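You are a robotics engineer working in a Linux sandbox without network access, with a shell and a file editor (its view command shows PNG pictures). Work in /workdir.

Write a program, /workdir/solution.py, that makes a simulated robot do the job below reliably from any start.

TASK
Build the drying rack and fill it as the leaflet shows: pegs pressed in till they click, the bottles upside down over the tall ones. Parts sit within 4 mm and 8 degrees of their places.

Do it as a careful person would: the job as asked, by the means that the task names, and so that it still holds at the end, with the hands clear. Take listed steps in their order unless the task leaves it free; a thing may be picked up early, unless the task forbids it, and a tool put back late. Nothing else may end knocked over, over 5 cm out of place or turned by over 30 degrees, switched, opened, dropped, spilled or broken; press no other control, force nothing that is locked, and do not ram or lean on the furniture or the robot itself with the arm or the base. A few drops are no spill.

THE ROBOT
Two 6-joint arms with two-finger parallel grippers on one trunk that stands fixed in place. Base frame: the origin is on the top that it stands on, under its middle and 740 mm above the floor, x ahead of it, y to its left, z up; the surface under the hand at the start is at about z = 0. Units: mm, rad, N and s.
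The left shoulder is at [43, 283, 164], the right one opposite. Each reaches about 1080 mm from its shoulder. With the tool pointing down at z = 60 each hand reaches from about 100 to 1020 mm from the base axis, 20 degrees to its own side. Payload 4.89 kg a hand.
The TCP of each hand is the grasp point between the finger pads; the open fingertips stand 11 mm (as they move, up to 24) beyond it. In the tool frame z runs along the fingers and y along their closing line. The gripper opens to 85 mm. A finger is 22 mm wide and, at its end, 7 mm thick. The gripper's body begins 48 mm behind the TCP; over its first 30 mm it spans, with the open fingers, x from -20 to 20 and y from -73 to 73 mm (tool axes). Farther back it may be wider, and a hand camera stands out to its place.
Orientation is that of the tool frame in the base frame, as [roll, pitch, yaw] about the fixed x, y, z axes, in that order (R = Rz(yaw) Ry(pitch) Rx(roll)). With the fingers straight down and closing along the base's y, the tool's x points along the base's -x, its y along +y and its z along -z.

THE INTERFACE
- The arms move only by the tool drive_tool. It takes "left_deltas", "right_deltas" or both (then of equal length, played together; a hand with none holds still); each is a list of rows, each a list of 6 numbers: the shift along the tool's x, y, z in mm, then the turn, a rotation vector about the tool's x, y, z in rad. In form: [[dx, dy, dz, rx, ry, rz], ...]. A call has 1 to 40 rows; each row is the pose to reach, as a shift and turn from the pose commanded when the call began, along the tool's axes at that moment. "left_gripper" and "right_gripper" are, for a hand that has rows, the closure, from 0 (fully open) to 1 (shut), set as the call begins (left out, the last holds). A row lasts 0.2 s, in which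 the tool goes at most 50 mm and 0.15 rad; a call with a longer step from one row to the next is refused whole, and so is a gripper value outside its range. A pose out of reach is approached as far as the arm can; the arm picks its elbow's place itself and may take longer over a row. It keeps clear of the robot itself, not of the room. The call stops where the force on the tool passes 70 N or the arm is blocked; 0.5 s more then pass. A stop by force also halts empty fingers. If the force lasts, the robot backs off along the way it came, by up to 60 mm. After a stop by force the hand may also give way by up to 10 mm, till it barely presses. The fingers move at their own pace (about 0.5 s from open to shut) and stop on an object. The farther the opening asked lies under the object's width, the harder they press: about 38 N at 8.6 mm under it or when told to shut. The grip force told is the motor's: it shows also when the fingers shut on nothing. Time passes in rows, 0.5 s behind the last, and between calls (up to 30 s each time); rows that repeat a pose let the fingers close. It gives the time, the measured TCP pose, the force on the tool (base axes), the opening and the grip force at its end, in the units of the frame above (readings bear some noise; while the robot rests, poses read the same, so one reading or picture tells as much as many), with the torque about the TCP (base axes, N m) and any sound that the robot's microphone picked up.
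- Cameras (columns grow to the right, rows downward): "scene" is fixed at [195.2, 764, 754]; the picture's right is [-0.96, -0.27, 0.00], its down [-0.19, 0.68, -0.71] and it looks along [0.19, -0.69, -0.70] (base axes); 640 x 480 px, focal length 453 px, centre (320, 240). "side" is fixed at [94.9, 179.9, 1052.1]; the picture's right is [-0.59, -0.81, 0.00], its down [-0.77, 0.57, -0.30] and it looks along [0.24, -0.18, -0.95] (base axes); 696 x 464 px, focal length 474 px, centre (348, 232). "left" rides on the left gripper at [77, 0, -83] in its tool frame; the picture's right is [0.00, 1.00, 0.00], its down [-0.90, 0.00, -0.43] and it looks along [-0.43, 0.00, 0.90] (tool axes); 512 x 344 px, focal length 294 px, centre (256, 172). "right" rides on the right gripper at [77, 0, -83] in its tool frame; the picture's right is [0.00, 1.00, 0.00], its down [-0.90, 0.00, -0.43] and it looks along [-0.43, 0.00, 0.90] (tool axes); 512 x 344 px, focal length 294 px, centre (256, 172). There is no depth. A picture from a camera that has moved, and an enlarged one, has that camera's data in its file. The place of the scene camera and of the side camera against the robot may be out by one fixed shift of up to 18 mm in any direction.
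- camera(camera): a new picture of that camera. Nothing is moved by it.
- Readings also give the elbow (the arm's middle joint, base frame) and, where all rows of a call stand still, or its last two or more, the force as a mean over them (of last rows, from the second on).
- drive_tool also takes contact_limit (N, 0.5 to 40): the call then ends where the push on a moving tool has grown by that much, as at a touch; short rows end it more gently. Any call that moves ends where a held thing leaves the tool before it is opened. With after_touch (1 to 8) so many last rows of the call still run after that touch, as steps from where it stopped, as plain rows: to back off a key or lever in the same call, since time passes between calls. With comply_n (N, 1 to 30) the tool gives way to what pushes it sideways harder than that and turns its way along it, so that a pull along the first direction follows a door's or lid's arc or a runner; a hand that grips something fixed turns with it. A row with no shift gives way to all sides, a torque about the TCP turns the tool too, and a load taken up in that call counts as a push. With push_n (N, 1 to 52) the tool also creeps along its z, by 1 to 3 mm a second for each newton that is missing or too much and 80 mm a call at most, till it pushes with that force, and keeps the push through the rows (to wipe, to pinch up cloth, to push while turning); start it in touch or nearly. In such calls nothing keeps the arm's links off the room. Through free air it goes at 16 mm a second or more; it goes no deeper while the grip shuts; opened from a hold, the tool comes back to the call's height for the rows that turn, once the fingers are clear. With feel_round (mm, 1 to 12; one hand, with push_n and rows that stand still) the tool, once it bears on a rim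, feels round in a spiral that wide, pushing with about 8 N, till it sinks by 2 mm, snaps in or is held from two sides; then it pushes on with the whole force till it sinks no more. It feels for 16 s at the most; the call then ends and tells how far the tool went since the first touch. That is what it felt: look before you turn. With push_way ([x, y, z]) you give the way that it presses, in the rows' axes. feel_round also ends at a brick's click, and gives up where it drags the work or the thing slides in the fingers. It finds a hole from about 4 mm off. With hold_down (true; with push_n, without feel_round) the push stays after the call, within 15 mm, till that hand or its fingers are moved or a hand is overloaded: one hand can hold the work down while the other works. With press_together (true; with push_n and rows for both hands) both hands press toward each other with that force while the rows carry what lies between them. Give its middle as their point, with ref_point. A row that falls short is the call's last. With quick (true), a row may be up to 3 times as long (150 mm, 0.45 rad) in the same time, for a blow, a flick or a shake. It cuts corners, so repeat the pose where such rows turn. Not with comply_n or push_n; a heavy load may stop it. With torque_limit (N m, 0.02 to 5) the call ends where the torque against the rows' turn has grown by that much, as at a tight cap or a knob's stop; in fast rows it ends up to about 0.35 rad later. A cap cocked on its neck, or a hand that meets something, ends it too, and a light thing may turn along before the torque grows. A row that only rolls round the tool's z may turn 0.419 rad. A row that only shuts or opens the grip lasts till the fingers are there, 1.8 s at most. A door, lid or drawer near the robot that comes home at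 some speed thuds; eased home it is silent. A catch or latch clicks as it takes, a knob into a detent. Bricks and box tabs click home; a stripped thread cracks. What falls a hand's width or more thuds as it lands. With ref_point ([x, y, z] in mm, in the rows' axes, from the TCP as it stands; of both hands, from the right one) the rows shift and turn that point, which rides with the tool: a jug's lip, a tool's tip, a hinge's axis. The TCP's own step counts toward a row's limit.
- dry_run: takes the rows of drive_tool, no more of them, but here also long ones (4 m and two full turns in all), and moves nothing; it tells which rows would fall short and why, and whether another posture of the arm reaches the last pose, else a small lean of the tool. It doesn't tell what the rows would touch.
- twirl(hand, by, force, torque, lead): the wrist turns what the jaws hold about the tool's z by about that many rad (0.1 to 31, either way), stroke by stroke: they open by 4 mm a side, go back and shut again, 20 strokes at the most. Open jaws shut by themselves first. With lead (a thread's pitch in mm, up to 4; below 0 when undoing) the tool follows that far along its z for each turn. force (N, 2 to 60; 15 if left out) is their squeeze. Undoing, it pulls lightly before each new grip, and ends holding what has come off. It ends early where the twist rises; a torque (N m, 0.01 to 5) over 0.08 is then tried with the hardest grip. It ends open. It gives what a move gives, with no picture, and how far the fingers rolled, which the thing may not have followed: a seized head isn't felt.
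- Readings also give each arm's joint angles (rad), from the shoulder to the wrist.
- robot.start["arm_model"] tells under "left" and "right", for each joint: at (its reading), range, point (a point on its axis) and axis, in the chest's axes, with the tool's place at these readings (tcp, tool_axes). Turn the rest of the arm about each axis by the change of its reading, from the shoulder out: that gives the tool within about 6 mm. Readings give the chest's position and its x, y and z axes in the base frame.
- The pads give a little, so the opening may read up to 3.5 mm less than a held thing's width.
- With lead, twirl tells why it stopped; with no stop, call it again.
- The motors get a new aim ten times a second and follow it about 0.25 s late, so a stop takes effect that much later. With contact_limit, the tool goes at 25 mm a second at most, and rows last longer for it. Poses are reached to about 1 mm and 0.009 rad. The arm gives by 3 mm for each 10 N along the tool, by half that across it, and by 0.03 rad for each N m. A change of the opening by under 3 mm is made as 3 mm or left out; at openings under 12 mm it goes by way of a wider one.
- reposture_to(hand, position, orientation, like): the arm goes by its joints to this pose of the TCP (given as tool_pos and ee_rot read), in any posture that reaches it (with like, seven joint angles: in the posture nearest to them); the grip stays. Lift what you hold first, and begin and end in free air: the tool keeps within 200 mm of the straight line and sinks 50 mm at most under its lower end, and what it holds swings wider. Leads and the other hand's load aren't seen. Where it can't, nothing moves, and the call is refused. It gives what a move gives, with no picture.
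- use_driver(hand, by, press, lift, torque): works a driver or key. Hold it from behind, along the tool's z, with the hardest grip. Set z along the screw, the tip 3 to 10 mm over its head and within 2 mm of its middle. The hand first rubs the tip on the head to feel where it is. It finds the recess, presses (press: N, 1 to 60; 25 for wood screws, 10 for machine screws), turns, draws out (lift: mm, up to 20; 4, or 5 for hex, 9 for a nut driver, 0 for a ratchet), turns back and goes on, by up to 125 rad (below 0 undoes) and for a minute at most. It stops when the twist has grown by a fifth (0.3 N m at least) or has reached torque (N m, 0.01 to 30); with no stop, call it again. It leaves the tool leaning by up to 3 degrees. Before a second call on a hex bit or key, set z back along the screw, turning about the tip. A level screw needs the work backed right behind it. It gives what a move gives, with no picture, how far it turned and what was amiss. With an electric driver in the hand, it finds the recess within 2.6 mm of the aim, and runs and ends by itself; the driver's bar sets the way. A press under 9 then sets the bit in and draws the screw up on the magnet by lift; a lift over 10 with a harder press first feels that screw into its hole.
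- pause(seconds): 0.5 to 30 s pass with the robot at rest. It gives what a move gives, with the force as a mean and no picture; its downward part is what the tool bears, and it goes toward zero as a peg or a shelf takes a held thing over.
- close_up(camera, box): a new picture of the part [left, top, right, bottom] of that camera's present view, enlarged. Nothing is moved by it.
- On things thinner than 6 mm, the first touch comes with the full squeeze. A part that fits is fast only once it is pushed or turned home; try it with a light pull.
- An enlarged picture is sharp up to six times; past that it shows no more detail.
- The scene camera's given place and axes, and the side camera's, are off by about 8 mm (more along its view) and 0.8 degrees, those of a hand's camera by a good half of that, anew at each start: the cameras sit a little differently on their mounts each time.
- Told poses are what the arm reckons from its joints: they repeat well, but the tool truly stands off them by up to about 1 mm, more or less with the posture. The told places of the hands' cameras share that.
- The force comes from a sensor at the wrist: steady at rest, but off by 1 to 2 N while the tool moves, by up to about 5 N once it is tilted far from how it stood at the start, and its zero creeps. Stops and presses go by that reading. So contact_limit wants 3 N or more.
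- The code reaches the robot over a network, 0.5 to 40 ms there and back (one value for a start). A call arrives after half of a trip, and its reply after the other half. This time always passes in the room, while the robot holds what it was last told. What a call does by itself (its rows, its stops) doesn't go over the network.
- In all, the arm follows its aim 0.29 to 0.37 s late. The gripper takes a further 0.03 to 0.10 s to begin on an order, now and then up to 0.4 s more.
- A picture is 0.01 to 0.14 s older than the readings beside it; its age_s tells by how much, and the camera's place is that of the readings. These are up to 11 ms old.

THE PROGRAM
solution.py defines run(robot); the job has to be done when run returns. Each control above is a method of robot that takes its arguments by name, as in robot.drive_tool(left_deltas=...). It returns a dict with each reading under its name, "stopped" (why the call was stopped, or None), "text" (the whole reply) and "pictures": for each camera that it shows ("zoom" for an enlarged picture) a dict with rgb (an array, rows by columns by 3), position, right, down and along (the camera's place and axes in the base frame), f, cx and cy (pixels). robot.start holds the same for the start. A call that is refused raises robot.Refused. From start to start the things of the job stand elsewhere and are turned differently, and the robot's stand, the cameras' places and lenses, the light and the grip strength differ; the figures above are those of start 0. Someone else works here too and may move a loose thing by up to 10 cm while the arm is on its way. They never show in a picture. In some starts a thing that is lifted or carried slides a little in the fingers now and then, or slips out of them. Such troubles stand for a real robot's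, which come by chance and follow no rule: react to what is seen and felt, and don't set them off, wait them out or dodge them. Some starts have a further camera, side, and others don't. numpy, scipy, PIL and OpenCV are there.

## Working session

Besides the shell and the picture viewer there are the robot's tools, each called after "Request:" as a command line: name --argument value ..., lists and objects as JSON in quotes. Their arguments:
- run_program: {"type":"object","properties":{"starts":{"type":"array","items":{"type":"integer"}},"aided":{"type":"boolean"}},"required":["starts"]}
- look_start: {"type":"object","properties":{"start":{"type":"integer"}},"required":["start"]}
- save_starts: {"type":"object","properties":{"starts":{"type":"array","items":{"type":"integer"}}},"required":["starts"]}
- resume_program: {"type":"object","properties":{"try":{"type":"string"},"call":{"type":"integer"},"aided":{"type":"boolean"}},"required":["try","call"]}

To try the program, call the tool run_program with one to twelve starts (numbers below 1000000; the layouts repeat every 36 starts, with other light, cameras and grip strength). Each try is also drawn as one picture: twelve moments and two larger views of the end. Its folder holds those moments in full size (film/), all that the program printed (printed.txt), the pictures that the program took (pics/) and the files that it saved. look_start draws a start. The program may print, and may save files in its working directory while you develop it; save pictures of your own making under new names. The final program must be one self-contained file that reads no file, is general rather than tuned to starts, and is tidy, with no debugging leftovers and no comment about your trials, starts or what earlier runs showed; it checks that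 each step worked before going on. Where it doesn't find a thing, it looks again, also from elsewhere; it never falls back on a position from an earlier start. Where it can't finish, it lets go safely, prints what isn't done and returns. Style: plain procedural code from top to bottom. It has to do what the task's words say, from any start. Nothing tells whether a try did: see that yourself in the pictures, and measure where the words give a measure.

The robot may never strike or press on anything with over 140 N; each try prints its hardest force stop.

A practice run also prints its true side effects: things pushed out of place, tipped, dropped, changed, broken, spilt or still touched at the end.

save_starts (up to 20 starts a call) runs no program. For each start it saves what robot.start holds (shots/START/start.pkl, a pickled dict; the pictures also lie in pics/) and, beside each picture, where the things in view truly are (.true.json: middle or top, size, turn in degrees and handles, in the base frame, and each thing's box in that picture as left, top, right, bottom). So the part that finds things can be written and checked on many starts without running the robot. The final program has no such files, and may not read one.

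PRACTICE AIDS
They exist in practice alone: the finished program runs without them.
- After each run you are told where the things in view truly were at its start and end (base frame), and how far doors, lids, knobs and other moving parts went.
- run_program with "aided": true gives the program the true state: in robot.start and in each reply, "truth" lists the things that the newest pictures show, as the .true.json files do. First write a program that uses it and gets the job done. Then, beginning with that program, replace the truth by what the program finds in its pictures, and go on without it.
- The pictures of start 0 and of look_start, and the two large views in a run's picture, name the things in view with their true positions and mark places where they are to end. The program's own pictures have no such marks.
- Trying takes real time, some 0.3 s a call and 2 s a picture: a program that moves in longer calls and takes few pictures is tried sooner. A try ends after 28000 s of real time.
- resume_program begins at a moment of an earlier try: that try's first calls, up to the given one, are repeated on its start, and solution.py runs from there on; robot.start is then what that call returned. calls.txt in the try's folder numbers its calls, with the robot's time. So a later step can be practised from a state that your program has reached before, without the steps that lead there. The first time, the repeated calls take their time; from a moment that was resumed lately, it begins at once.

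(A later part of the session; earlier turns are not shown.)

```bash
cd /workdir && wc -l dev/p*.py && cat dev/p1_geometry.py dev/p2_motion.py
```

```text
  466 dev/p1_geometry.py
  102 dev/p2_motion.py
  253 dev/p3_vision.py
  244 dev/p4_finding.py
  273 dev/p5_planning.py
  581 dev/p6_handling.py
   15 dev/pegs.py
   14 dev/pix.py
 1948 total
"""Build the drying rack as the leaflet shows and fill it.

The hand cameras are calibrated on the sockets of the deck. Every part is then found by its colour and
outline, gripped, passed to the other hand if it has to be turned over, put in, and looked at again.
Lengths are in mm; poses are 4 x 4 matrices in the base frame.
"""
import collections
import functools
import itertools

import cv2
import numpy as np
from scipy.optimize import least_squares
from scipy.spatial.transform import Rotation

X, Y, Z = np.eye(3)
HANDS = ("left", "right")
OTHER = {"left": "right", "right": "left"}

# Parts as (height, radius) outlines about the axis that points up in the finished rack.
OUTLINES = {
    "green peg": [(0, 2.7), (1, 3.6), (8, 3.6), (8, 6.1), (80, 6.1), (86, 3.5)],
    "yellow peg": [(0, 2.7), (1, 3.6), (8, 3.6), (8, 6.5), (42, 6.4), (48, 3.6)],
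    "holder": [(0, 16.25), (61.5, 16.25)],
    "collar": [(0, 19.7), (18, 19.7), (18, 16.2), (0, 16.2), (0, 19.7)],
    "seal": [(0, 19.7), (6, 19.7), (6, 14.3), (0, 14.3), (0, 19.7)],
    "bottle": [(0, 16.0), (14, 16.0), (18, 19.6), (24, 22.0), (109, 22.0), (112, 19.5)],
    "brush": [(0, 8.0), (85, 8.0), (85, 10.7), (124, 10.9), (128, 2.0)],
}
LENGTH = {kind: max(h for h, _ in outline) for kind, outline in OUTLINES.items()}
RADIUS = {kind: max(r for _, r in outline) for kind, outline in OUTLINES.items()}
RINGS = ("collar", "seal")
BRISTLES = 84.0
MOUTHS = {"bottle": [(-1, 12.5)], "holder": [(1, 13.2)], "collar": [(1, 16.2), (1, 19.7), (-1, 16.2), (-1, 19.7)]}
SOCKET = [(0, 7.75), (7.8, 7.75)]

# For each kind of part: the width that the fingers meet, how far under it they are sent, the heights between
# which they may bear, how much of that they must cover, and how far the part is lowered straight into place.
WIDTH = {"deck": 8.4, "green peg": 12.2, "yellow peg": 13.0, "holder": 32.5, "collar": 39.4, "seal": 39.4,
         "bottle": 44.0, "brush": 21.5}
SQUEEZE = {"deck": 9, "green peg": 13, "yellow peg": 13, "holder": 7, "collar": 7, "seal": 12.5, "bottle": 7,
           "brush": 7}
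SHANK = {"green peg": (9, 80), "yellow peg": (8, 42), "holder": (0, 61), "collar": (0, 18), "seal": (0, 6),
         "bottle": (24, 109), "brush": (86, 124)}
LEAST_BITE = {"green peg": 8, "yellow peg": 6, "holder": 12, "collar": 8, "seal": 3.5, "bottle": 12, "brush": 15}
LEAD_IN = {"deck": 30, "green peg": 25, "yellow peg": 25, "holder": 25, "collar": 62, "seal": 54, "bottle": 100,
           "brush": 75}

# How high above its place a part may come to a touch, and the parts that fit too closely to go in by sight alone.
SEATED = {"deck": 2.0, "green peg": 5.8, "yellow peg": 5.8, "holder": 3.0, "collar": 6.0, "seal": 3.5, "bottle": 10.0,
          "brush": 20.0}
TIGHT = ("deck", "green peg", "yellow peg", "holder")
DETENT = 3.7

# The soft seal is held deep between the pads, so it is let go a little above the deck.
RELEASE = collections.defaultdict(float, seal=10.0)

# The deck, from the middle of its upper face, with x toward the green row.
DECK_HALF = (71.5, 111.5)
DECK_THICKNESS = 5.6
DECK_LEVEL = 23.6
SOCKET_HEIGHT = 7.8
YELLOW_SOCKETS = [(-42, 81), (-42, 27), (-42, -27), (-42, -81)]
GREEN_SOCKETS = [(40, 84), (40, 26), (40, -32)]
HOLDER_SEAT = (40, -85)
TAB = ((-6, 2.4), (-22, 22), (0, 30.4))
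SEATS = {"deck": [(0, 0)], "green peg": GREEN_SOCKETS, "yellow peg": YELLOW_SOCKETS, "holder": [HOLDER_SEAT],
         "collar": YELLOW_SOCKETS[:2], "seal": YELLOW_SOCKETS[2:], "bottle": GREEN_SOCKETS, "brush": [HOLDER_SEAT]}
STEPS = [(kind, seat) for kind, seats in SEATS.items() for seat in seats]

# The tray, and the board that it is fixed on, from the middle of the tray at table level.
TRAY_HALF = (75.6, 115.5)
TRAY_RIM = 26.0
BOARD = ((-124, 183), (-405, 400), (0, 6))
STANDS = ([(-95, 195 + 55 * i, 10.7, 16) for i in range(4)] + [(-90, -170 - 55 * i, 10.7, 16) for i in range(3)]
          + [(62, -335, 13.5, 22)])
RAILS = [((-27, 17), (y - 12, y + 12), (6, 14)) for y in (-180, -255)]
CHOCKS = [((-83, 83), (-42, 42), (6, 16)), ((-42, 42), (-123, 123), (6, 16))]
FURNITURE = [((410, 900), (-2000, 2000), (-100, 2000)), ((363, 900), (345, 2000), (305, 2000)),
             ((85, 900), (-2000, -620), (490, 2000)), ((85, 900), (-2000, 2000), (880, 2000))]
UNEXPLORED = [((480, 900), (-400, 450), (0, 290)), ((680, 900), (-2000, 2000), (0, 2000)),
              ((350, 900), (-2000, -490), (490, 2000)), ((630, 900), (225, 2000), (305, 2000))]
SEARCH_SPOTS = [(330, 130), (300, 440), (130, 260), (330, -180), (380, -480), (130, -260), (520, -330), (500, 420),
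                (130, 0), (200, -650), (200, 650)]
LEAFLET_MIDDLE, LEAFLET_FACING = (282, 0, 138), (-268, 0, 145)
ABOVE_THINGS = 135.0
BLOCKS = {"deck": (DECK_HALF, -2.5, 0), "tray": (TRAY_HALF, 6, TRAY_RIM), "leaflet": ((152, 210), -2, 0)}

# A colour lies within bounds on redness, yellowness and lightness: each row, ending in a constant, is above 0.
COLOURS = {
    "yellow": [(-18, 7, 0, -1.5), (0, 7, 0, -3.0), (15, 0, 0, 0.6)],
    "green": [(-12, 0, 0, -0.5), (3, 7, 0, -0.7)],
    "teal": [(-15, 0, 0, -1.7), (-3, -7, 0, 0.7)],
    "orange": [(15, -4.8, 0, -0.9), (-3, 9, 0, -3.3)],
    "pink": [(10, -4, 0, -0.9), (3, -9, 0, 3.3)],
    "blue": [(-8, -10, 0, 0.5), (25, -5, 0, 1.2), (0, 0, 5, -1.8)],
    "shaded blue": [(0, -15, -4.5, 6.9), (25, -5, 0, 1.2), (0, 0, 8, -2.4)],
    "black": [(0, -4.5, -9, 5.0), (15, 0, 0, 1.0)],
    "white": [(0, -12, 0, 1.6), (0, 0, 4, -3.0), (20, 0, 0, 1.0)],
}
COLOUR = {"green peg": "green", "yellow peg": "yellow", "holder": "teal", "collar": "black", "seal": "orange",
          "bottle": "blue", "brush": "pink", "deck": "white", "tray": "teal", "leaflet": "white"}
WOOD = np.array([1.3, 1.0, 0.66])
PICTURE = np.array([512.0, 344.0])
ROUND = np.array([(np.cos(a), np.sin(a), 0) for a in np.arange(24) * np.pi / 12])

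# The right arm; the left one is its mirror image.
SHOULDER = np.array([60.0, -420.0, 164.0])
UPPER_ARM, FOREARM, SIDE_STEP, WRIST, TOOL = 425.0, 392.0, 134.0, 100.0, 242.0
JOINT_LOW = np.array([-2.9, -1.6, 0.25, -1.08, 0.3, -2.98])
JOINT_HIGH = np.array([2.9, 1.9, 2.8, 4.7, 2.8, 2.98])
JOINT_LEVERS = np.array([750.0, 750.0, 550.0, 330.0, 280.0, 110.0])
LIMB_RADII = np.array([60.0, 61.0, 52.0, 59.0, 42.0, 42.0, 42.0, 41.0])
LIMB_BERTHS = np.array([0.0, 0.0, 15.0, 22.0, 22.0, 22.0, 22.0, 22.0])
FULL_GAP = 85.0
FAR = 130.0
PARKED = [np.array([pan, -0.35, 1.85, 1.5, 1.57, 0.0]) for pan in (-0.35, -1.3, -2.5)]

job = {}


class Trouble(Exception):
    """A step has not worked out; it may be tried again."""


class Impasse(Exception):
    """The job cannot go on."""


# ---------------------------------------------------------------- poses

def unit(v):
    return np.asarray(v, float) / np.linalg.norm(v, axis=-1, keepdims=True)


def frame(place, z=Z, x=X):
    """The pose at a place with this z axis, its x axis as near to x as can be."""
    z = unit(z)
    y = np.cross(z, x)
    y = unit(y if np.linalg.norm(y) > 1e-6 else np.cross(z, np.roll(x, 1)))
    pose = np.eye(4)
    pose[:3] = np.column_stack([np.cross(y, z), y, z, place])
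    return pose


def turn(vector, place=(0, 0, 0)):
    """The pose of a rotation vector and a place; also of many at once."""
    rotation = Rotation.from_rotvec(vector).as_matrix()
    pose = np.zeros(rotation.shape[:-2] + (4, 4))
    pose[..., :3, :3], pose[..., :3, 3], pose[..., 3, 3] = rotation, place, 1
    return pose


def shifted(pose, by):
    pose = np.array(pose)
    pose[..., :3, 3] += by
    return pose


def apply(pose, points):
    return np.asarray(points, float) @ np.swapaxes(pose[..., :3, :3], -1, -2) + pose[..., None, :3, 3]


def steps(start, ends):
    """The shifts and rotation vectors from one pose to others, along its own axes."""
    relative = np.linalg.inv(start) @ ends
    return relative[..., :3, 3], Rotation.from_matrix(relative[..., :3, :3]).as_rotvec()


def angle(a, b):
    return np.degrees(np.arccos(np.clip(np.dot(unit(a), unit(b)), -1, 1)))


def straight(start, end, step=45.0):
    """Poses on the straight way to the end pose."""
    shift, rotation = steps(start, end)
    count = int(max(np.linalg.norm(shift) / step, np.linalg.norm(rotation) / 0.14)) + 1
    shares = np.linspace(0, 1, count + 1)[1:, None]
    return start @ turn(shares * rotation, shares * shift)


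# ---------------------------------------------------------------- kinematics

def mirror(hand):
    return np.array([1.0, -1.0 if hand == "left" else 1.0, 1.0, 1.0])


def forward(hand, joints):
    """The tool pose, and the two ends of each limb from the base to the gripper."""
    q = [np.asarray(joints, float)[..., i, None] for i in range(6)]
    out, side = np.cos(q[0]) * X + np.sin(q[0]) * Y, np.cos(q[0]) * Y - np.sin(q[0]) * X
    shoulder = SHOULDER + 0 * out
    elbow = shoulder + UPPER_ARM * (np.sin(q[1]) * out + np.cos(q[1]) * Z)
    wrist = elbow + FOREARM * (np.sin(q[1] + q[2]) * out + np.cos(q[1] + q[2]) * Z)
    pitch = q[1] + q[2] - q[3]
    link = np.cos(pitch) * out - np.sin(pitch) * Z
    z = np.cos(q[4]) * side - np.sin(q[4]) * (np.cos(pitch) * Z + np.sin(pitch) * out)
    x = -np.cos(q[5]) * link - np.sin(q[5]) * np.cross(z, link)
    knee = wrist + SIDE_STEP * side
    hub = knee + WRIST * link
    pose = np.zeros(z.shape[:-1] + (4, 4))
    pose[..., :3, :], pose[..., 3, 3] = np.stack([x, np.cross(z, x), z, hub + TOOL * z], -1), 1
    limbs = [(shoulder - 160 * Z, shoulder + 8 * Z), (shoulder, shoulder + 150 * side),
             (shoulder + 138 * side, elbow + 138 * side), (elbow + 150 * side, elbow + 20 * side),
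             (elbow + 7 * side, wrist + 7 * side), (wrist - 12 * side, knee), (knee - 18 * link, hub),
             (hub - 18 * z, hub + 110 * z)]
    flip = mirror(hand)
    return pose * np.outer(flip, flip), np.stack([np.stack(ends, -2) for ends in limbs], -3) * flip[:3]


def inverse(hand, pose):
    """The joint angles for a tool pose with the elbow up; not a number where it is out of reach."""
    pose = pose * np.outer(mirror(hand), mirror(hand))
    x, z = pose[..., :3, 0], pose[..., :3, 2]
    hub = pose[..., :3, 3] - TOOL * z - SHOULDER
    with np.errstate(invalid="ignore"):
        pan = np.arctan2(hub[..., 1], hub[..., 0]) - np.arcsin(SIDE_STEP / np.hypot(hub[..., 0], hub[..., 1]))
        out = np.cos(pan)[..., None] * X + np.sin(pan)[..., None] * Y
        pitch = np.arctan2(-(z * out).sum(-1), -z[..., 2])
        link = np.cos(pitch)[..., None] * out - np.sin(pitch)[..., None] * Z
        wrist = hub - WRIST * link
        ahead, up = (wrist * out).sum(-1), wrist[..., 2]
        elbow = np.arccos((ahead ** 2 + up ** 2 - UPPER_ARM ** 2 - FOREARM ** 2) / (2 * UPPER_ARM * FOREARM))
        lift = np.arctan2(ahead, up) - np.arctan2(FOREARM * np.sin(elbow), UPPER_ARM + FOREARM * np.cos(elbow))
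        bend = (lift + elbow - pitch + 1.3) % (2 * np.pi) - 1.3
        swing = np.arccos((z * np.cross(Z, out)).sum(-1))
        roll = np.arctan2(-(x * np.cross(z, link)).sum(-1), -(x * link).sum(-1))
    return np.stack([pan, lift, elbow, bend, swing, roll], -1)


def in_range(joints):
    return ((joints > JOINT_LOW) & (joints < JOINT_HIGH)).all(-1)


def tool(hand):
    rotation = Rotation.from_euler("xyz", job["now"][hand + "_ee_rot"])
    return turn(rotation.as_rotvec(), job["now"][hand + "_tool_pos"])


def posture(hand):
    return np.delete(job["now"][hand + "_joint angles"], 2)


def gap(hand):
    return job["now"][hand + "_finger_gap"]


def fingertip(opening):
    """How far the fingertips stand beyond the TCP at this opening."""
    return np.sqrt(57.5 ** 2 - (opening / 2 - 5.7) ** 2) - 33.3


# ---------------------------------------------------------------- room for the arms

def box(pose, spans):
    """A solid as one row: middle, axes, half sizes, whether it is round, and the thickness of its skin."""
    spans = np.array(spans, float)
    return np.r_[apply(pose, [spans.mean(1)])[0], pose[:3, :3].T.ravel(), np.diff(spans)[:, 0] / 2, 0, 0]


def cylinder(start, end, radius, skin=0.0):
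    start, end = np.asarray(start, float), np.asarray(end, float)
    axes = frame(start, end - start)[:3, :3]
    return np.r_[(start + end) / 2, axes.T.ravel(), radius, radius, np.linalg.norm(end - start) / 2, 1, skin]


CAMERA = frame((77, 0, -83), (-0.4302, 0, 0.9028), Y)
MAST = [cylinder((0, 0, 0), (0, 0, 70), 48), box(np.eye(4), ((-105, 68), (-20, 20), (75, 105))),
        cylinder((0, 0, 97), (-170, 0, 870), 0, 20), cylinder((-170, 0, 800), (-170, 0, 930), 0, 70)]
FEET = [cylinder((SHOULDER[0], y, 0), (SHOULDER[0], y, 100), 76, 22) for y in (SHOULDER[1], -SHOULDER[1])]


def distances(points, solids):
    """The signed distance from each point to the nearest of the solids."""
    solids = np.array(solids).reshape(-1, 17)
    low, high = points.reshape(-1, 3).min(0), points.reshape(-1, 3).max(0)
    reach = (np.abs(solids[:, 3:12].reshape(-1, 3, 3)) * solids[:, 12:15, None]).sum(1) + solids[:, 16:] + FAR
    solids = solids[((solids[:, :3] + reach > low) & (solids[:, :3] - reach < high)).all(1)].astype(np.float32)
    if not len(solids):
        return np.full(points.shape[:-1], FAR)
    points = points.astype(np.float32)
    a, b, c = [np.abs(points @ solids[:, i:i + 3].T - (solids[:, :3] * solids[:, i:i + 3]).sum(1)) for i in (3, 6, 9)]
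    is_round = solids[:, 15] > 0
    a = np.where(is_round, np.sqrt(a * a + b * b), a) - solids[:, 12]
    b = np.where(is_round, np.float32(-1e3), b - solids[:, 13])
    c = c - solids[:, 14]
    outside = np.sqrt(np.maximum(a, 0) ** 2 + np.maximum(b, 0) ** 2 + np.maximum(c, 0) ** 2)
    return (outside + np.minimum(np.maximum(np.maximum(a, b), c), 0) - solids[:, 16]).min(-1)


def finger_boxes(opening):
    """The spans of the two pads and of the plates behind them, in the tool frame."""
    half, tip = opening / 2, fingertip(opening)
    return [((-width, width), sorted((side * (half + near), side * (half + far))), (tip - 40, tip - short))
            for side in (1, -1) for width, near, far, short in ((11, 0, 7.5, 0), (7.5, 7.5, 13, 4.5))]


@functools.lru_cache(64)
def hand_balls(opening):
    """Balls (x, y, z, radius) that cover the gripper and its camera, in the tool frame, without the fingers."""
    half, tip, shut = opening / 2, fingertip(opening), 1 - opening / FULL_GAP
    joint, crank = np.array([half + 24, tip - 52]), np.array([62 - 7 * shut, -87 + 24 * shut])
    knuckle, root = np.array([half + 8, tip - 47]), np.array([13, -77])
    balls = [(80, 0, -98, 22), (52, 0, -115, 10), (-42, 0, -92, 20), (-42, 0, -108, 20), (0, 0, -118, 40)]
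    for side in (1, -1):
        balls += [(0, side * 14, -70, 22), (0, side * 28, -85, 20), (0, side * (half + 15), tip - 50, 13)]
        balls += [(x, side * y, z, 9) for x in (-6, 6) for y, z in np.linspace(joint, crank, 4)]
        balls += [(x, side * y, z, 7) for x in (-11, 11) for y, z in np.linspace(knuckle, root, 3, endpoint=False)]
    return np.array(balls, float)


@functools.lru_cache(64)
def finger_points(opening):
    """Points along the edges and faces of the fingers, as balls without a radius."""
    points = []
    for across, thick, along in finger_boxes(opening):
        points += itertools.product(np.linspace(*across, 5), thick, [along[1]], [0])
        points += itertools.product(np.linspace(*across, 3), thick, along[1] - np.array([5, 12, 22, 34]), [0])
    return np.array(points)


def part_balls(thing):
    """Balls that cover a part, in its own frame."""
    if thing["kind"] == "deck":
        return np.array([(x, y, 0, 14) for x in np.linspace(-62, 62, 5) for y in np.linspace(-102, 102, 8)])
    length, radius = LENGTH[thing["kind"]], RADIUS[thing["kind"]]
    end = max(length / 2 - 0.6 * radius, 0)
    return np.array([(0, 0, z, 1.1 * radius) for z in np.linspace(-end, end, int(length / radius) + 1)])


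def part_solids(thing):
    pose = thing["pose"]
    if thing["kind"] == "deck":
        studs = [(x, y, 8.0) for x, y in YELLOW_SOCKETS + GREEN_SOCKETS] + [HOLDER_SEAT + (21.0,)]
        return ([box(pose, [(-h, h) for h in DECK_HALF] + [(-DECK_THICKNESS, 0)]),
                 box(pose, TAB)]
                + [cylinder(*apply(pose, [(x, y, 0), (x, y, SOCKET_HEIGHT)]), r) for x, y, r in studs])
    if thing["kind"] == "tray":
        x, y = TRAY_HALF
        walls = [((-x, x), sorted((s * y, s * (y - 3)))) for s in (1, -1)]
        walls += [(sorted((s * x, s * (x - 3))), (-y, y)) for s in (1, -1)]
        return [box(pose, wall + ((6, TRAY_RIM),)) for wall in walls] + [box(pose, ((-x, x), (-y, y), (6, 12)))]
    if thing["kind"] == "leaflet":
        return [box(pose, [(-h - 3, h + 3) for h in BLOCKS["leaflet"][0]] + [(-130, 2)])]
    half = LENGTH[thing["kind"]] / 2
    return [cylinder(*apply(pose, [(0, 0, -half), (0, 0, half)]), RADIUS[thing["kind"]])]


def room_solids(but=None):
    """All that stands on the table, and the furniture."""
    return job["fixtures"] + [solid for thing in job["things"] if thing is not but for solid in part_solids(thing)]


def gripper_solids(pose, opening):
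    balls = hand_balls(opening)
    solids = [np.r_[middle, np.eye(3).ravel(), 0, 0, 0, 0, radius]
              for middle, radius in zip(apply(pose, balls[:, :3]), balls[:, 3])]
    return solids + [box(pose, spans) for spans in finger_boxes(opening)]


def limb_distances(points, ends):
    """The distance of points to the middle line of a limb, for many postures at once."""
    along = (ends[:, 1] - ends[:, 0])[:, None]
    offset = points - ends[:, :1]
    share = np.clip((offset * along).sum(-1) / (along * along).sum(-1), 0, 1)
    return np.linalg.norm(offset - share[..., None] * along, axis=-1)


def arm_balls(hand, joints, opening, load=None):
    """Balls that cover an arm in many postures: their middles and radii, the limb of each, and the limbs' ends."""
    pose, limbs = forward(hand, np.atleast_2d(joints))
    counts = (0, 3, 9, 3, 10, 4, 4, 4)
    groups = [hand_balls(opening), finger_points(opening)]
    if load is not None:
        balls = part_balls(load)
        groups.append(np.column_stack([apply(load["grip"], balls[:, :3]), balls[:, 3]]))
    middles = [np.linspace(limbs[:, i, 0], limbs[:, i, 1], count, axis=1) for i, count in enumerate(counts)]
    middles += [apply(pose, balls[:, :3]) for balls in groups]
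    radii = np.concatenate([np.repeat(LIMB_RADII, counts)] + [balls[:, 3] for balls in groups])
    limb = np.repeat(np.arange(len(middles)), [m.shape[1] for m in middles])
    return np.concatenate(middles, 1), radii, limb, limbs


def leeway(hand, joints, opening, room, other=None, load=None, travelling=False):
    """By how many mm each posture keeps its safe distances; below zero where it does not.

    The columns are for the room, the arm itself, the two groups of solids of the other arm, and the height.
    A travelling arm keeps wide of everything, and high enough to pass over any part, wherever that may be put.
    """
    points, radii, limb, limbs = arm_balls(hand, joints, opening, load)
    margin = np.where(limb < 8, 10.0, np.where(limb == 8, 4.0, 0.8)) + 8.0 * travelling
    margin[limb < 3] = 3.0
    free = np.full((len(points), 5), 100.0)
    free[:, 0] = (distances(points, room) - radii - margin).min(1)
    free[:, 1] = (distances(points[:, limb > 3], FEET) - radii[limb > 3] - 0.8).min(1)
    for own, first, safe in ((0, 4, 22), (1, 4, 24), (2, 5, 40), (4, 8, 20)):
        far = limb >= first
        apart = limb_distances(points[:, far], limbs[:, own]) - radii[far] - LIMB_RADII[own] - safe
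        free[:, 1] = np.minimum(free[:, 1], apart.min(1))
    if other is not None:
        free[:, 2] = (distances(points, other[0]) - radii - 22).min(1)
        free[:, 3] = (distances(points, other[1]) - radii - np.where(limb < 8, 22, margin)).min(1)
    if travelling:
        free[:, 4] = (points[..., 2] - radii)[:, limb > 3].min(1) - ABOVE_THINGS
    return free


def other_arm(hand, joints=None, opening=None):
    """The solids of the camera mast and the other arm; and, apart from them, of its gripper and its load."""
    other = OTHER[hand]
    pose, limbs = forward(other, posture(other) if joints is None else joints)
    gripper, load = gripper_solids(pose, opening or gap(other)), job["load"][other]
    if load is not None and opening is None:
        gripper += part_solids({"kind": load["kind"], "pose": pose @ load["grip"]})
    return MAST + [cylinder(*ends, 0, radius) for ends, radius in zip(limbs, LIMB_RADII + LIMB_BERTHS)], gripper


def effort(start, joints):
    """About how many seconds it takes from one posture to others."""
    return np.linalg.norm((joints - start) * np.array([2.4, 2.0, 1.6, 1.4, 1.4, 1.3]), axis=-1)


def way_is_free(start, end, check):
    count = int(np.linalg.norm((end - start) * JOINT_LEVERS) / 18) + 2
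    way = np.linspace(start, end, count)[1:]
    return all(check(way[first::4]).all() for first in (2, 0, 1, 3) if len(way) > first)


def find_way(hand, goal, opening):
    """Postures that lead an arm to the goal through free room, by two growing trees where need be; or None."""
    start, room, other = posture(hand), room_solids(), other_arm(hand)

    def free_by(joints):
        return leeway(hand, joints, opening, room, other, job["load"][hand], travelling=True)

    ends = np.array([start, goal])
    slack = np.minimum(free_by(ends), 0) - 1

    def check(joints):
        away = np.linalg.norm((joints - ends[:, None]) * JOINT_LEVERS, axis=-1)[..., None]
        needed = slack[:, None] + np.maximum(away - 60, 0) * np.array([0.1, 0.03, 0.05, 0.1, 0.25])
        return (free_by(joints) >= np.minimum(needed.min(0), 0)).all(1)

    if way_is_free(start, goal, check):
        return [start, goal]
    random = job["random"]
    trees = [[(start, [start])], [(goal, [goal])]]
    for attempt in range(400):
        growing, facing = trees[attempt % 2], trees[1 - attempt % 2]
        aim = start + random.random() * (goal - start) + random.normal(size=6) * min(0.25 + attempt / 150, 1.0)
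        node, way = min(growing, key=lambda entry: effort(entry[0], aim))
        aim = np.clip(node + (aim - node) * min(1, 1.5 / effort(node, aim)), JOINT_LOW, JOINT_HIGH)
        if not (check(aim[None])[0] and way_is_free(node, aim, check)):
            continue
        growing.append((aim, way + [aim]))
        node, rest = min(facing, key=lambda entry: effort(entry[0], aim))
        if way_is_free(aim, node, check):
            way = (way + [aim] + rest[::-1])[::-1 if attempt % 2 else 1]
            short = [0]
            while short[-1] < len(way) - 1:
                short.append(next(i for i in range(len(way) - 1, short[-1], -1)
                                  if i == short[-1] + 1 or way_is_free(way[short[-1]], way[i], check)))
            return [way[i] for i in short]
    return None


# ---------------------------------------------------------------- moving

def drive(hand, poses, opening=None, **options):
    """Play poses as rows; tells why the call stopped, or None."""
    options[hand + "_deltas"] = np.hstack(steps(tool(hand), np.array(poses))).tolist()
    if opening is not None:
        options[hand + "_gripper"] = float(np.clip(1 - opening / FULL_GAP, 0, 1))
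    job["now"] = job["robot"].drive_tool(**options)
    job["clicked"] |= "snap" in job["now"]["text"] or "click" in job["now"]["text"]
    return job["now"]["stopped"]


def play(hand, poses, opening=None):
    """Follow poses through free air; tells whether the tool has arrived."""
    poses = list(poses) + [poses[-1]] * 2
    while poses:
        poses[:1] = straight(tool(hand), poses[0], 48)
        too_far = np.linalg.norm(steps(tool(hand), np.array(poses[:40]))[1], axis=1) > 2.9
        count = np.argmax(too_far) if too_far.any() else len(too_far)
        rows, poses = poses[:count], poses[count:]
        stopped = drive(hand, rows, opening)
        if stopped:
            raise Trouble(f"the {hand} arm was stopped: {stopped}")
        shift, rotation = steps(tool(hand), rows[-1])
        if np.linalg.norm(shift) > 8 or np.linalg.norm(rotation) > 0.06:
            return False
    return True


def move(hand, poses, opening=None):
    """Go straight from one pose to the next."""
    poses = [tool(hand)] + list(poses)
    if not play(hand, np.concatenate([straight(a, b) for a, b in zip(poses, poses[1:])]), opening):
        raise Trouble(f"the {hand} arm fell short of its goal")


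def align(hand, pose):
    """Move to a pose, and take out what error is left."""
    for _ in range(4):
        shift, rotation = steps(tool(hand), pose)
        if np.linalg.norm(shift) > 0.5 or np.linalg.norm(rotation) > 0.005:
            move(hand, [pose])


def follow(hand, goal, opening=None):
    """Move an arm to a posture along a free way, at the pace that the rows allow; tells whether it got there."""
    way = find_way(hand, goal, max(gap(hand), opening or 0))
    if way is None:
        return False
    exact = inverse(hand, tool(hand))
    way[0] = exact if np.isfinite(exact).all() else way[0]
    fine = np.concatenate([np.linspace(a, b, int(effort(a, b) * 60) + 2) for a, b in zip(way, way[1:])])
    poses = forward(hand, fine)[0]
    shifts, rotations = steps(poses[:-1], poses[1:])
    pace = np.maximum(np.linalg.norm(shifts, axis=1) / 47, np.linalg.norm(rotations, axis=1) / 0.14)
    rows = np.r_[0, np.cumsum(np.maximum(pace, np.abs(np.diff(fine, axis=0)).max(1) / 0.2))]
    marks = np.linspace(0, rows[-1], int(rows[-1]) + 2)[1:]
    return play(hand, forward(hand, np.column_stack([np.interp(marks, rows, q) for q in fine.T]))[0], opening)


def try_travel(hand, goal, opening=None, parked=None):
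    """Bring an arm to a posture, and tell whether it got there.

    The other arm is first brought to its own, and parked if it still bars the way.
    """
    other = OTHER[hand]
    postures = [posture(other) if parked is None else parked] + (PARKED if job["load"][other] is None else [])
    for parked in postures:
        if is_spared(hand, goal, parked, opening or gap(hand), -3):
            ready = (effort(posture(other), parked) < 0.1
                     or is_spared(other, parked, posture(hand), gap(other), -3) and follow(other, parked)
                     or follow(hand, PARKED[0]) and follow(other, parked))
            if ready and follow(hand, goal, opening):
                return True
    return False


def travel(hand, goal, opening=None, parked=None):
    if not try_travel(hand, goal, opening, parked):
        raise Trouble(f"there is no free way for the {hand} arm")


def is_spared(hand, joints, parked, opening, least=0):
    """Whether these postures of an arm keep clear of the other arm in its posture."""
    return leeway(hand, joints, opening, [], other_arm(hand, parked), job["load"][hand])[:, 2:4].min() >= least


def aside(hand, joints, opening):
    """A posture of the other arm that leaves room for these postures: its present one or a parked one; or None."""
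    postures = [posture(OTHER[hand])] + PARKED
    return next((parked for parked in postures if is_spared(hand, joints, parked, opening)), None)


def set_gap(hand, opening):
    drive(hand, [tool(hand)] * 2, opening)


def creep(hand, poses, limit=5.0):
    """Move slowly through poses, up to a touch; tells whether there was none."""
    poses = [tool(hand)] + list(poses)
    rows = np.concatenate([straight(a, b, 4.5) for a, b in zip(poses, poses[1:])])
    return not any(drive(hand, rows[first:first + 40], contact_limit=limit) for first in range(0, len(rows), 40))
```

```bash
cd /workdir && cat dev/p5_planning.py
```

```text
# ---------------------------------------------------------------- choosing how to look, grip and hand over

def viewpoint(hand, point, distance, tilt, dislike=None):
    """A posture from which a hand camera sees a point, and one for the other arm; or None.

    The line of sight is about tilt degrees off the vertical. dislike gives a cost for poses of the camera.
    """
    tilts = np.unique(np.clip(tilt + np.array([-15, 0, 15, 30]), 0, 80))
    choices = [(lean, np.sin(np.radians(lean)) * way + np.cos(np.radians(lean)) * Z, heading)
               for lean in tilts for way in ROUND[::2 if lean else 24] for heading in ROUND[::2]]
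    lenses = np.array([frame(point + distance * sight, -sight, heading) for _, sight, heading in choices]) @ turn(-0.1 * X)
    joints = inverse(hand, lenses @ np.linalg.inv(CAMERA))
    costs = effort(posture(hand), joints) + np.abs([choice[0] - tilt for choice in choices]) / 6
    costs = np.where(in_range(joints), costs + (dislike(lenses) if dislike else 0), np.inf)
    order = np.argsort(costs)[:np.isfinite(costs).sum()]
    shares, room = np.linspace(0.1, 1 - 30 / distance, 14), room_solids()
    rays = lenses[:, None, :3, 3] + shares[:, None] * (point - lenses[:, None, :3, 3])
    postures = [posture(OTHER[hand])] + (PARKED if job["load"][OTHER[hand]] is None else [])
    for parked in postures:
        other = other_arm(hand, parked)
        for some in np.array_split(order, len(order) // 40 + 1):
            limbs = forward(hand, joints[some])[1]
            arms = [limb_distances(rays[some], limbs[:, i]) - LIMB_RADII[i] for i in range(5)]
            some = some[(np.min(arms + [distances(rays[some], other[0])], 0) > 30 * shares).all(1)
                        & (distances(rays[some], room + other[1]) > 0).all(1)] if len(some) else some
            if len(some):
                free = leeway(hand, joints[some], FULL_GAP, room, other, travelling=True)
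                good = (free[:, :4].min(1) >= 0) & (free[:, 4] > -40)
                if good.any():
                    return joints[some[good][0]], parked
    return None


def look_from(hand, point, distance, tilt, dislike=None):
    """Turn a hand camera to a point; tells whether that could be done."""
    found = None if job["load"][hand] else viewpoint(hand, np.array(point, float), distance, tilt, dislike)
    return found is not None and try_travel(hand, found[0], FULL_GAP, found[1])


@functools.lru_cache(None)
def grips(kind):
    """Ways to hold a part: its poses in the tool frame, and for each how poor the hold is, the angle in degrees
    by which the tool is off the top of the part, and how much of the top is left free."""
    tip = fingertip(WIDTH[kind])
    if kind == "deck":
        poses = np.array([frame((0, 0, tip + height), -Z, side * Y) for height in (9, 15, 20) for side in (1, -1)])
        return poses @ turn(0 * Z, -np.mean(TAB[0]) * X), np.arange(6) // 2, np.zeros(6), np.zeros(6)
    length, (low, high) = LENGTH[kind], SHANK[kind]
    pitches = np.array([0, 180] + [side * pitch for pitch in (15, 30, 45, 55, 65, 78, 90, 102, 115, 125, 135, 150, 165)
                                   for side in (1, -1)])
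    depths = np.r_[-4:6, 7, 10, 14, 18] if RADIUS[kind] < 8 else np.r_[0:5, 6, 9, 12, 15, 18, 22]
    choices = np.array(list(itertools.product(pitches, np.arange(0, length + 1, max(length // 16, 2)), depths)), float)
    pitch, height, depth = choices.T
    axes = np.outer(np.sin(np.radians(pitch)), X) - np.outer(np.cos(np.radians(pitch)), Z)
    places = np.outer(tip - depth, Z) + (length / 2 - height)[:, None] * axes
    _, first = np.unique(np.column_stack([pitch, places]).round(), axis=0, return_index=True)
    poses = turn(np.outer(np.pi - np.radians(pitch[first]), Y), places[first])
    heights = np.arange(low + 0.25, high, 0.5)
    line = apply(poses, np.outer(heights - length / 2, Z))
    covered = (np.abs(line[..., 0]) < 10.5) & (line[..., 2] < tip - 0.7) & (line[..., 2] > tip - 36)
    bite, middle = covered.sum(1) / 2, (covered * heights).sum(1) / np.maximum(covered.sum(1), 1)
    inside = np.where(covered, np.minimum(tip - line[..., 2], 11 - np.abs(line[..., 0])), 0).max(1)
    mean_depth = (covered * (tip - line[..., 2])).sum(1) / np.maximum(covered.sum(1), 1)
    local = np.linalg.inv(poses)
    palm = palm_room(local, WIDTH[kind], part_solids({"kind": kind, "pose": np.eye(4)}))
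    free_top = length / 2 - apply(local, finger_points(WIDTH[kind])[:, :3])[..., 2].max(1)
    poor = (2.5 * np.maximum(1 - bite / min(high - low, 26), 0) + np.abs(middle - length / 2) / 60
            + 2 * np.maximum(1 - inside / min(0.7 * RADIUS[kind], 10), 0) + 2.5 * np.maximum(3 - mean_depth, 0))
    good = (bite >= LEAST_BITE[kind]) & (inside > 2.2) & (palm > 1)
    return poses[good], poor[good], np.abs(pitch[first][good]), free_top[good]


def end_grips(kind):
    """The same for ways to hold a short part by its two ends, which only serve to move it elsewhere."""
    side, offset, depth = np.array(list(itertools.product((1, -1), (0, 3, -3, 6, -6), np.arange(2.5, 6, 0.5)))).T
    places = np.outer(offset, X) + np.outer(fingertip(LENGTH[kind]) - depth, Z)
    poses = turn(np.outer(side * np.pi / 2, X), places)
    return poses, np.abs(offset) / 10 + (6 - depth) / 2, np.full(len(side), 90.0), np.zeros(len(side))


def width_in(kind, grip):
    """The width of a part between the pads."""
    return LENGTH[kind] if abs(grip[1, 2]) > 0.7 else WIDTH[kind]


def lead_in(pose, rise):
    """Poses of the tool from a part's place outward: straight up first, then back along the tool."""
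    ups = np.array([up * Z for up in np.linspace(0, rise, int(rise / 16) + 2)])
    backs = rise * Z - np.outer(np.linspace(0, max(115 - rise, 20), 4)[1:], pose[:3, 2])
    return np.array([shifted(pose, offset) for offset in np.r_[ups, backs]])


def reaches(hand, poses, opening, room):
    """The postures of an arm along these poses, and one for the other arm; or None if it cannot go there."""
    joints = inverse(hand, poses)
    if in_range(joints).all() and leeway(hand, joints, opening, room).min() >= 0:
        parked = aside(hand, joints, opening)
        if parked is not None:
            return joints, parked
    return None


def finger_room(poses, opening, solids):
    """How far the fingers at each pose are from the solids."""
    points = finger_points(opening)[:, :3]
    return np.concatenate([distances(apply(some, points), solids).min(1)
                           for some in np.array_split(poses, len(poses) // 300 + 1)])


def palm_room(poses, opening, solids):
    """The same for the rest of the gripper."""
    balls = hand_balls(opening)
    return (distances(apply(poses, balls[:, :3]), solids) - balls[:, 3]).min(1)


def spins(kind, count=24):
    return turn(np.outer(np.arange(1 if kind == "deck" else count) * 2 * np.pi / count, Z))


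def ways_to_put(hand, kind, grip, target):
    """How a hand can bring a part that it holds to its place, the best way first."""
    room, poses = room_solids(), shifted(target, RELEASE[kind] * Z) @ spins(kind) @ np.linalg.inv(grip)
    joints = inverse(hand, poses)
    for play_room in (8, 4.5):
        opening = WIDTH[kind] + play_room
        spare = finger_room(shifted(poses, 1.5 * Z), opening + 6, room)
        costs = np.where(in_range(joints), effort(posture(hand), joints) - 0.5 * np.minimum(spare, 3), np.inf)
        for index in np.argsort(costs)[:np.isfinite(costs).sum()]:
            found = reaches(hand, shifted(lead_in(poses[index], LEAD_IN[kind]), 1.0 * Z), opening, room)
            if found is not None:
                yield {"pose": poses[index], "opening": opening, "joints": found[0], "parked": found[1]}


def ways_to_take(thing, play_room, by_ends):
    """Grips on a lying or standing part that leave the fingers room, with the hand, the use and the cost of each."""
    kind, room, axis = thing["kind"], room_solids(but=thing) + FEET, thing["pose"][:3, 2]
    holds, poor, pitch, free_top = end_grips(kind) if by_ends else grips(kind)
    heading = Z if abs(axis[2]) < 0.9 else (thing if kind == "deck" else known("tray")[0])["pose"][:3, 0]
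    poses = (frame(place_of(thing), axis, heading) @ spins(kind))[:, None] @ np.linalg.inv(holds)
    lean = np.degrees(np.arccos(np.clip(-poses[..., 2, 2], -1, 1)))
    spin, hold = np.nonzero((lean < 62) & (np.abs(poses[..., 2, 1]) < (0.6 if kind not in RINGS else 0.3)))
    width = width_in(kind, holds[0])
    shut = width - SQUEEZE[kind] * (kind == "seal")
    tips = [(x, y, fingertip(width)) for x in (-11, 11) for y in (-shut / 2, shut / 2)]
    low = distances(apply(poses[spin, hold], tips), room).min(1) < 0
    spin, hold = spin[~low], hold[~low]
    poses, lean, opening = poses[spin, hold], lean[spin, hold], width + play_room
    corners_out = [(x, y, fingertip(opening)) for x in (-11, 11) for y in (-opening / 2 - 10, opening / 2 + 10)]
    cramped = 0.4 * np.maximum(6 - distances(apply(poses, corners_out), FEET).min(1), 0) + (play_room < 8)
    wanted_top = min(0.4 * LENGTH.get(kind, np.inf), 40)
    uses = {"put": np.where(pitch <= 55, (pitch / 22) ** 2, np.inf),
            "hand over": np.where(free_top > 0.7 * wanted_top, 4 + 5 * np.maximum(1 - free_top / wanted_top, 0), np.inf),
            "lay aside": np.full(len(holds), 30.0)}
    groups = spin * 1000 + np.unique(holds[:, :3, 2].round(2), axis=0, return_inverse=True)[1].ravel()[hold]
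    spare, options = np.full(len(poses), np.nan), []
    for use, extra in uses.items():
        costs = poor[hold] + extra[hold] + cramped + (lean / 30) ** 2 + 6 * poses[:, 2, 1] ** 2
        order = np.argsort(costs)[:np.isfinite(costs).sum()]
        for group in np.unique(groups[order]):
            members = order[groups[order] == group]
            for some in np.array_split(members, len(members) // 12 + 1):
                new = some[np.isnan(spare[some])]
                if len(new):
                    tight = (finger_room(poses[new], opening, room) < 1) | (palm_room(poses[new], opening, room) < 4)
                    spare[new] = np.where(tight, -1, finger_room(shifted(poses[new], 3 * Z), opening + 5, room))
                if (spare[some] > -1).any():
                    total = np.where(spare[some] > -1, costs[some] - 0.3 * np.minimum(spare[some], 2), np.inf)
                    options.append((total.min(), use, poses[some[np.argmin(total)]], holds[hold[some[np.argmin(total)]]]))
                    break
    ways = []
    for hand in HANDS if options else ():
        joints = inverse(hand, np.array([option[2] for option in options]))
        strains = 0.25 * effort(PARKED[0], joints) + 10 * np.maximum(0.9 - joints[:, 2], 0)
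        ways += [{"cost": cost + strain, "use": use, "pose": pose, "grip": grip, "hand": hand, "opening": opening}
                 for (cost, use, pose, grip), strain, fine in zip(options, strains, in_range(joints)) if fine]
    return ways


def way_to_hand_over(giver, kind, grip, target):
    """Where and how the other hand can take a part over, so that it can then put it in; or None."""
    taker, opening = OTHER[giver], WIDTH[kind] + 10
    holds, poor, pitch, _ = [column[grips(kind)[2] <= 45] for column in grips(kind)]
    relative = ((grip @ spins(kind, 8))[:, None] @ np.linalg.inv(holds)).reshape(-1, 4, 4)
    holds, crossed = np.tile(holds, (8, 1, 1)), np.abs(relative[:, 1, 1])
    order = np.argsort(np.tile(poor + (pitch / 15) ** 2, 8) + 0.5 * crossed)
    giving = gripper_solids(np.eye(4), WIDTH[kind] + 4) + gripper_solids(np.eye(4), opening)
    random, room, tried = job["random"], room_solids(), []
    backs = turn(0 * ROUND[:4], np.outer([0, -20, -45, -70], Z))
    for some in np.array_split(order, len(order) // 150 + 1):
        some = some[finger_room(relative[some], opening - 4, giving) > 2.5]
        for index in some[palm_room(relative[some], opening, giving) > 5] if len(some) else ():
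            if len(tried) > 7:
                return None
            if any(np.allclose(relative[index, :3, :3], earlier, atol=0.01) for earlier in tried):
                continue
            tried.append(relative[index, :3, :3])
            put = next(ways_to_put(taker, kind, holds[index], target), None)
            if put is None:
                continue
            places = random.uniform((270, -200, 230), (470, 200, 420), (5000, 3))
            poses = turn(Rotation.random(5000, random).as_rotvec(), places) @ np.linalg.inv(grip)
            mine, yours = inverse(giver, poses), inverse(taker, poses @ relative[index])
            costs = effort(PARKED[0], mine) + effort(put["joints"][-1], yours)
            costs = np.where(in_range(mine) & in_range(yours), costs, np.inf)
            for pose in poses[np.argsort(costs)[:min(np.isfinite(costs).sum(), 40)]]:
                mine, yours = inverse(giver, pose @ backs), inverse(taker, pose @ relative[index] @ backs)
                if not (in_range(mine - 0.08) & in_range(mine + 0.08) & in_range(yours - 0.08) & in_range(yours + 0.08)).all():
                    continue
                free = np.r_[leeway(giver, mine, opening, room, other_arm(giver, yours[0], opening)),
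                             leeway(taker, yours, opening, room, other_arm(taker, mine[0], opening))]
                if free[:, 0].min() > 15 and free[:, 1:3].min() > 5 and free[:, 3].min() > 0:
                    return {"giver": mine[0], "taker": yours[-1], "grip": holds[index], "opening": opening,
                            "relative": relative[index]}
    return None


def way_to_lay_aside(hand, kind, grip):
    """How a hand can put a part down on a free piece of the board, as steadily as its grip allows; or None."""
    room, tray, opening = room_solids(), known("tray")[0]["pose"], width_in(kind, grip) + 8
    spots = apply(tray, [(x, y, BOARD[2][1]) for x in range(-70, 141, 15) for y in range(-350, 351, 25)])
    clearance = distances(spots + 12 * Z, [solid for solid in room if solid[2] + solid[14] > 7])
    half = np.hypot(*DECK_HALF) if kind == "deck" else LENGTH[kind] / 2 + RADIUS[kind]
    spots = spots[np.argsort(np.abs(spots[:, 1]) / 10 - np.minimum(clearance, half + 50))[:12]]
    slopes = {"deck": (90,), "collar": (90, -90), "seal": (90, -90), "holder": (90, -90, 0), "bottle": (90, -90, 0)}
    for slope in np.radians(slopes.get(kind, (0,)) + ((20, -20, 40, -40, 60, -60) if kind != "deck" else ())):
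        axes = np.cos(slope) * ROUND[::2] + np.sin(slope) * Z
        parts = np.array([frame(0 * Z, axis, Z if abs(slope) < 1.5 else way) for axis, way in zip(axes, ROUND[::2])])
        poses = (parts[:, None] @ spins(kind, 24 if abs(slope) < 1.5 else 1) @ np.linalg.inv(grip)).reshape(-1, 4, 4)
        poses = poses[np.argsort(poses[:, 2, 2])[:min((poses[:, 2, 2] < -0.55).sum(), 24)]]
        height = DECK_THICKNESS if kind == "deck" else LENGTH[kind] / 2 * abs(np.sin(slope)) + RADIUS[kind] * np.cos(slope)
        for spot, pose in itertools.product(spots, poses):
            lowest = apply(pose, finger_points(opening - 8)[:, :3])[:, 2].min()
            pose = shifted(pose, spot + max(height, -lowest) * Z)
            found = reaches(hand, shifted(lead_in(pose, 40), 2 * Z), opening, room)
            if found is not None:
                return {"pose": pose, "opening": opening, "joints": found[0], "parked": found[1]}
    return None


def has_failed(way):
    """Whether much the same way to take a part has been tried in vain."""
    return any(hand == way["hand"] and np.allclose(pose[:3], way["pose"][:3], atol=(0.1, 0.1, 0.1, 20))
               for hand, pose in job["failed"])


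def plan(thing, target):
    """The best way to take a part such that it can be brought to its place; or None."""
    kind, room, fallback, tries = thing["kind"], room_solids(but=thing), None, 0
    for by_ends in (False, True) if kind == "yellow peg" else (False,):
        ways = ways_to_take(thing, 8, by_ends) + ways_to_take(thing, 4.5, by_ends)
        for way in sorted(ways, key=lambda way: way["cost"]):
            if way["use"] == "hand over" and tries > 20 or way["use"] == "lay aside" and fallback or has_failed(way):
                continue
            found = reaches(way["hand"], lead_in(way["pose"], LEAD_IN[kind]), way["opening"], room)
            if found is None:
                continue
            way["joints"], way["parked"] = found
            if way["use"] == "lay aside":
                fallback = way
                continue
            tries += way["use"] == "hand over"
            kept = job["things"]
            forget(thing)
            if way["use"] == "put":
                onward = next(ways_to_put(way["hand"], kind, way["grip"], target), None)
            else:
                onward = way_to_hand_over(way["hand"], kind, way["grip"], target)
            job["things"] = kept
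            if onward is not None:
                return way
    return fallback
```

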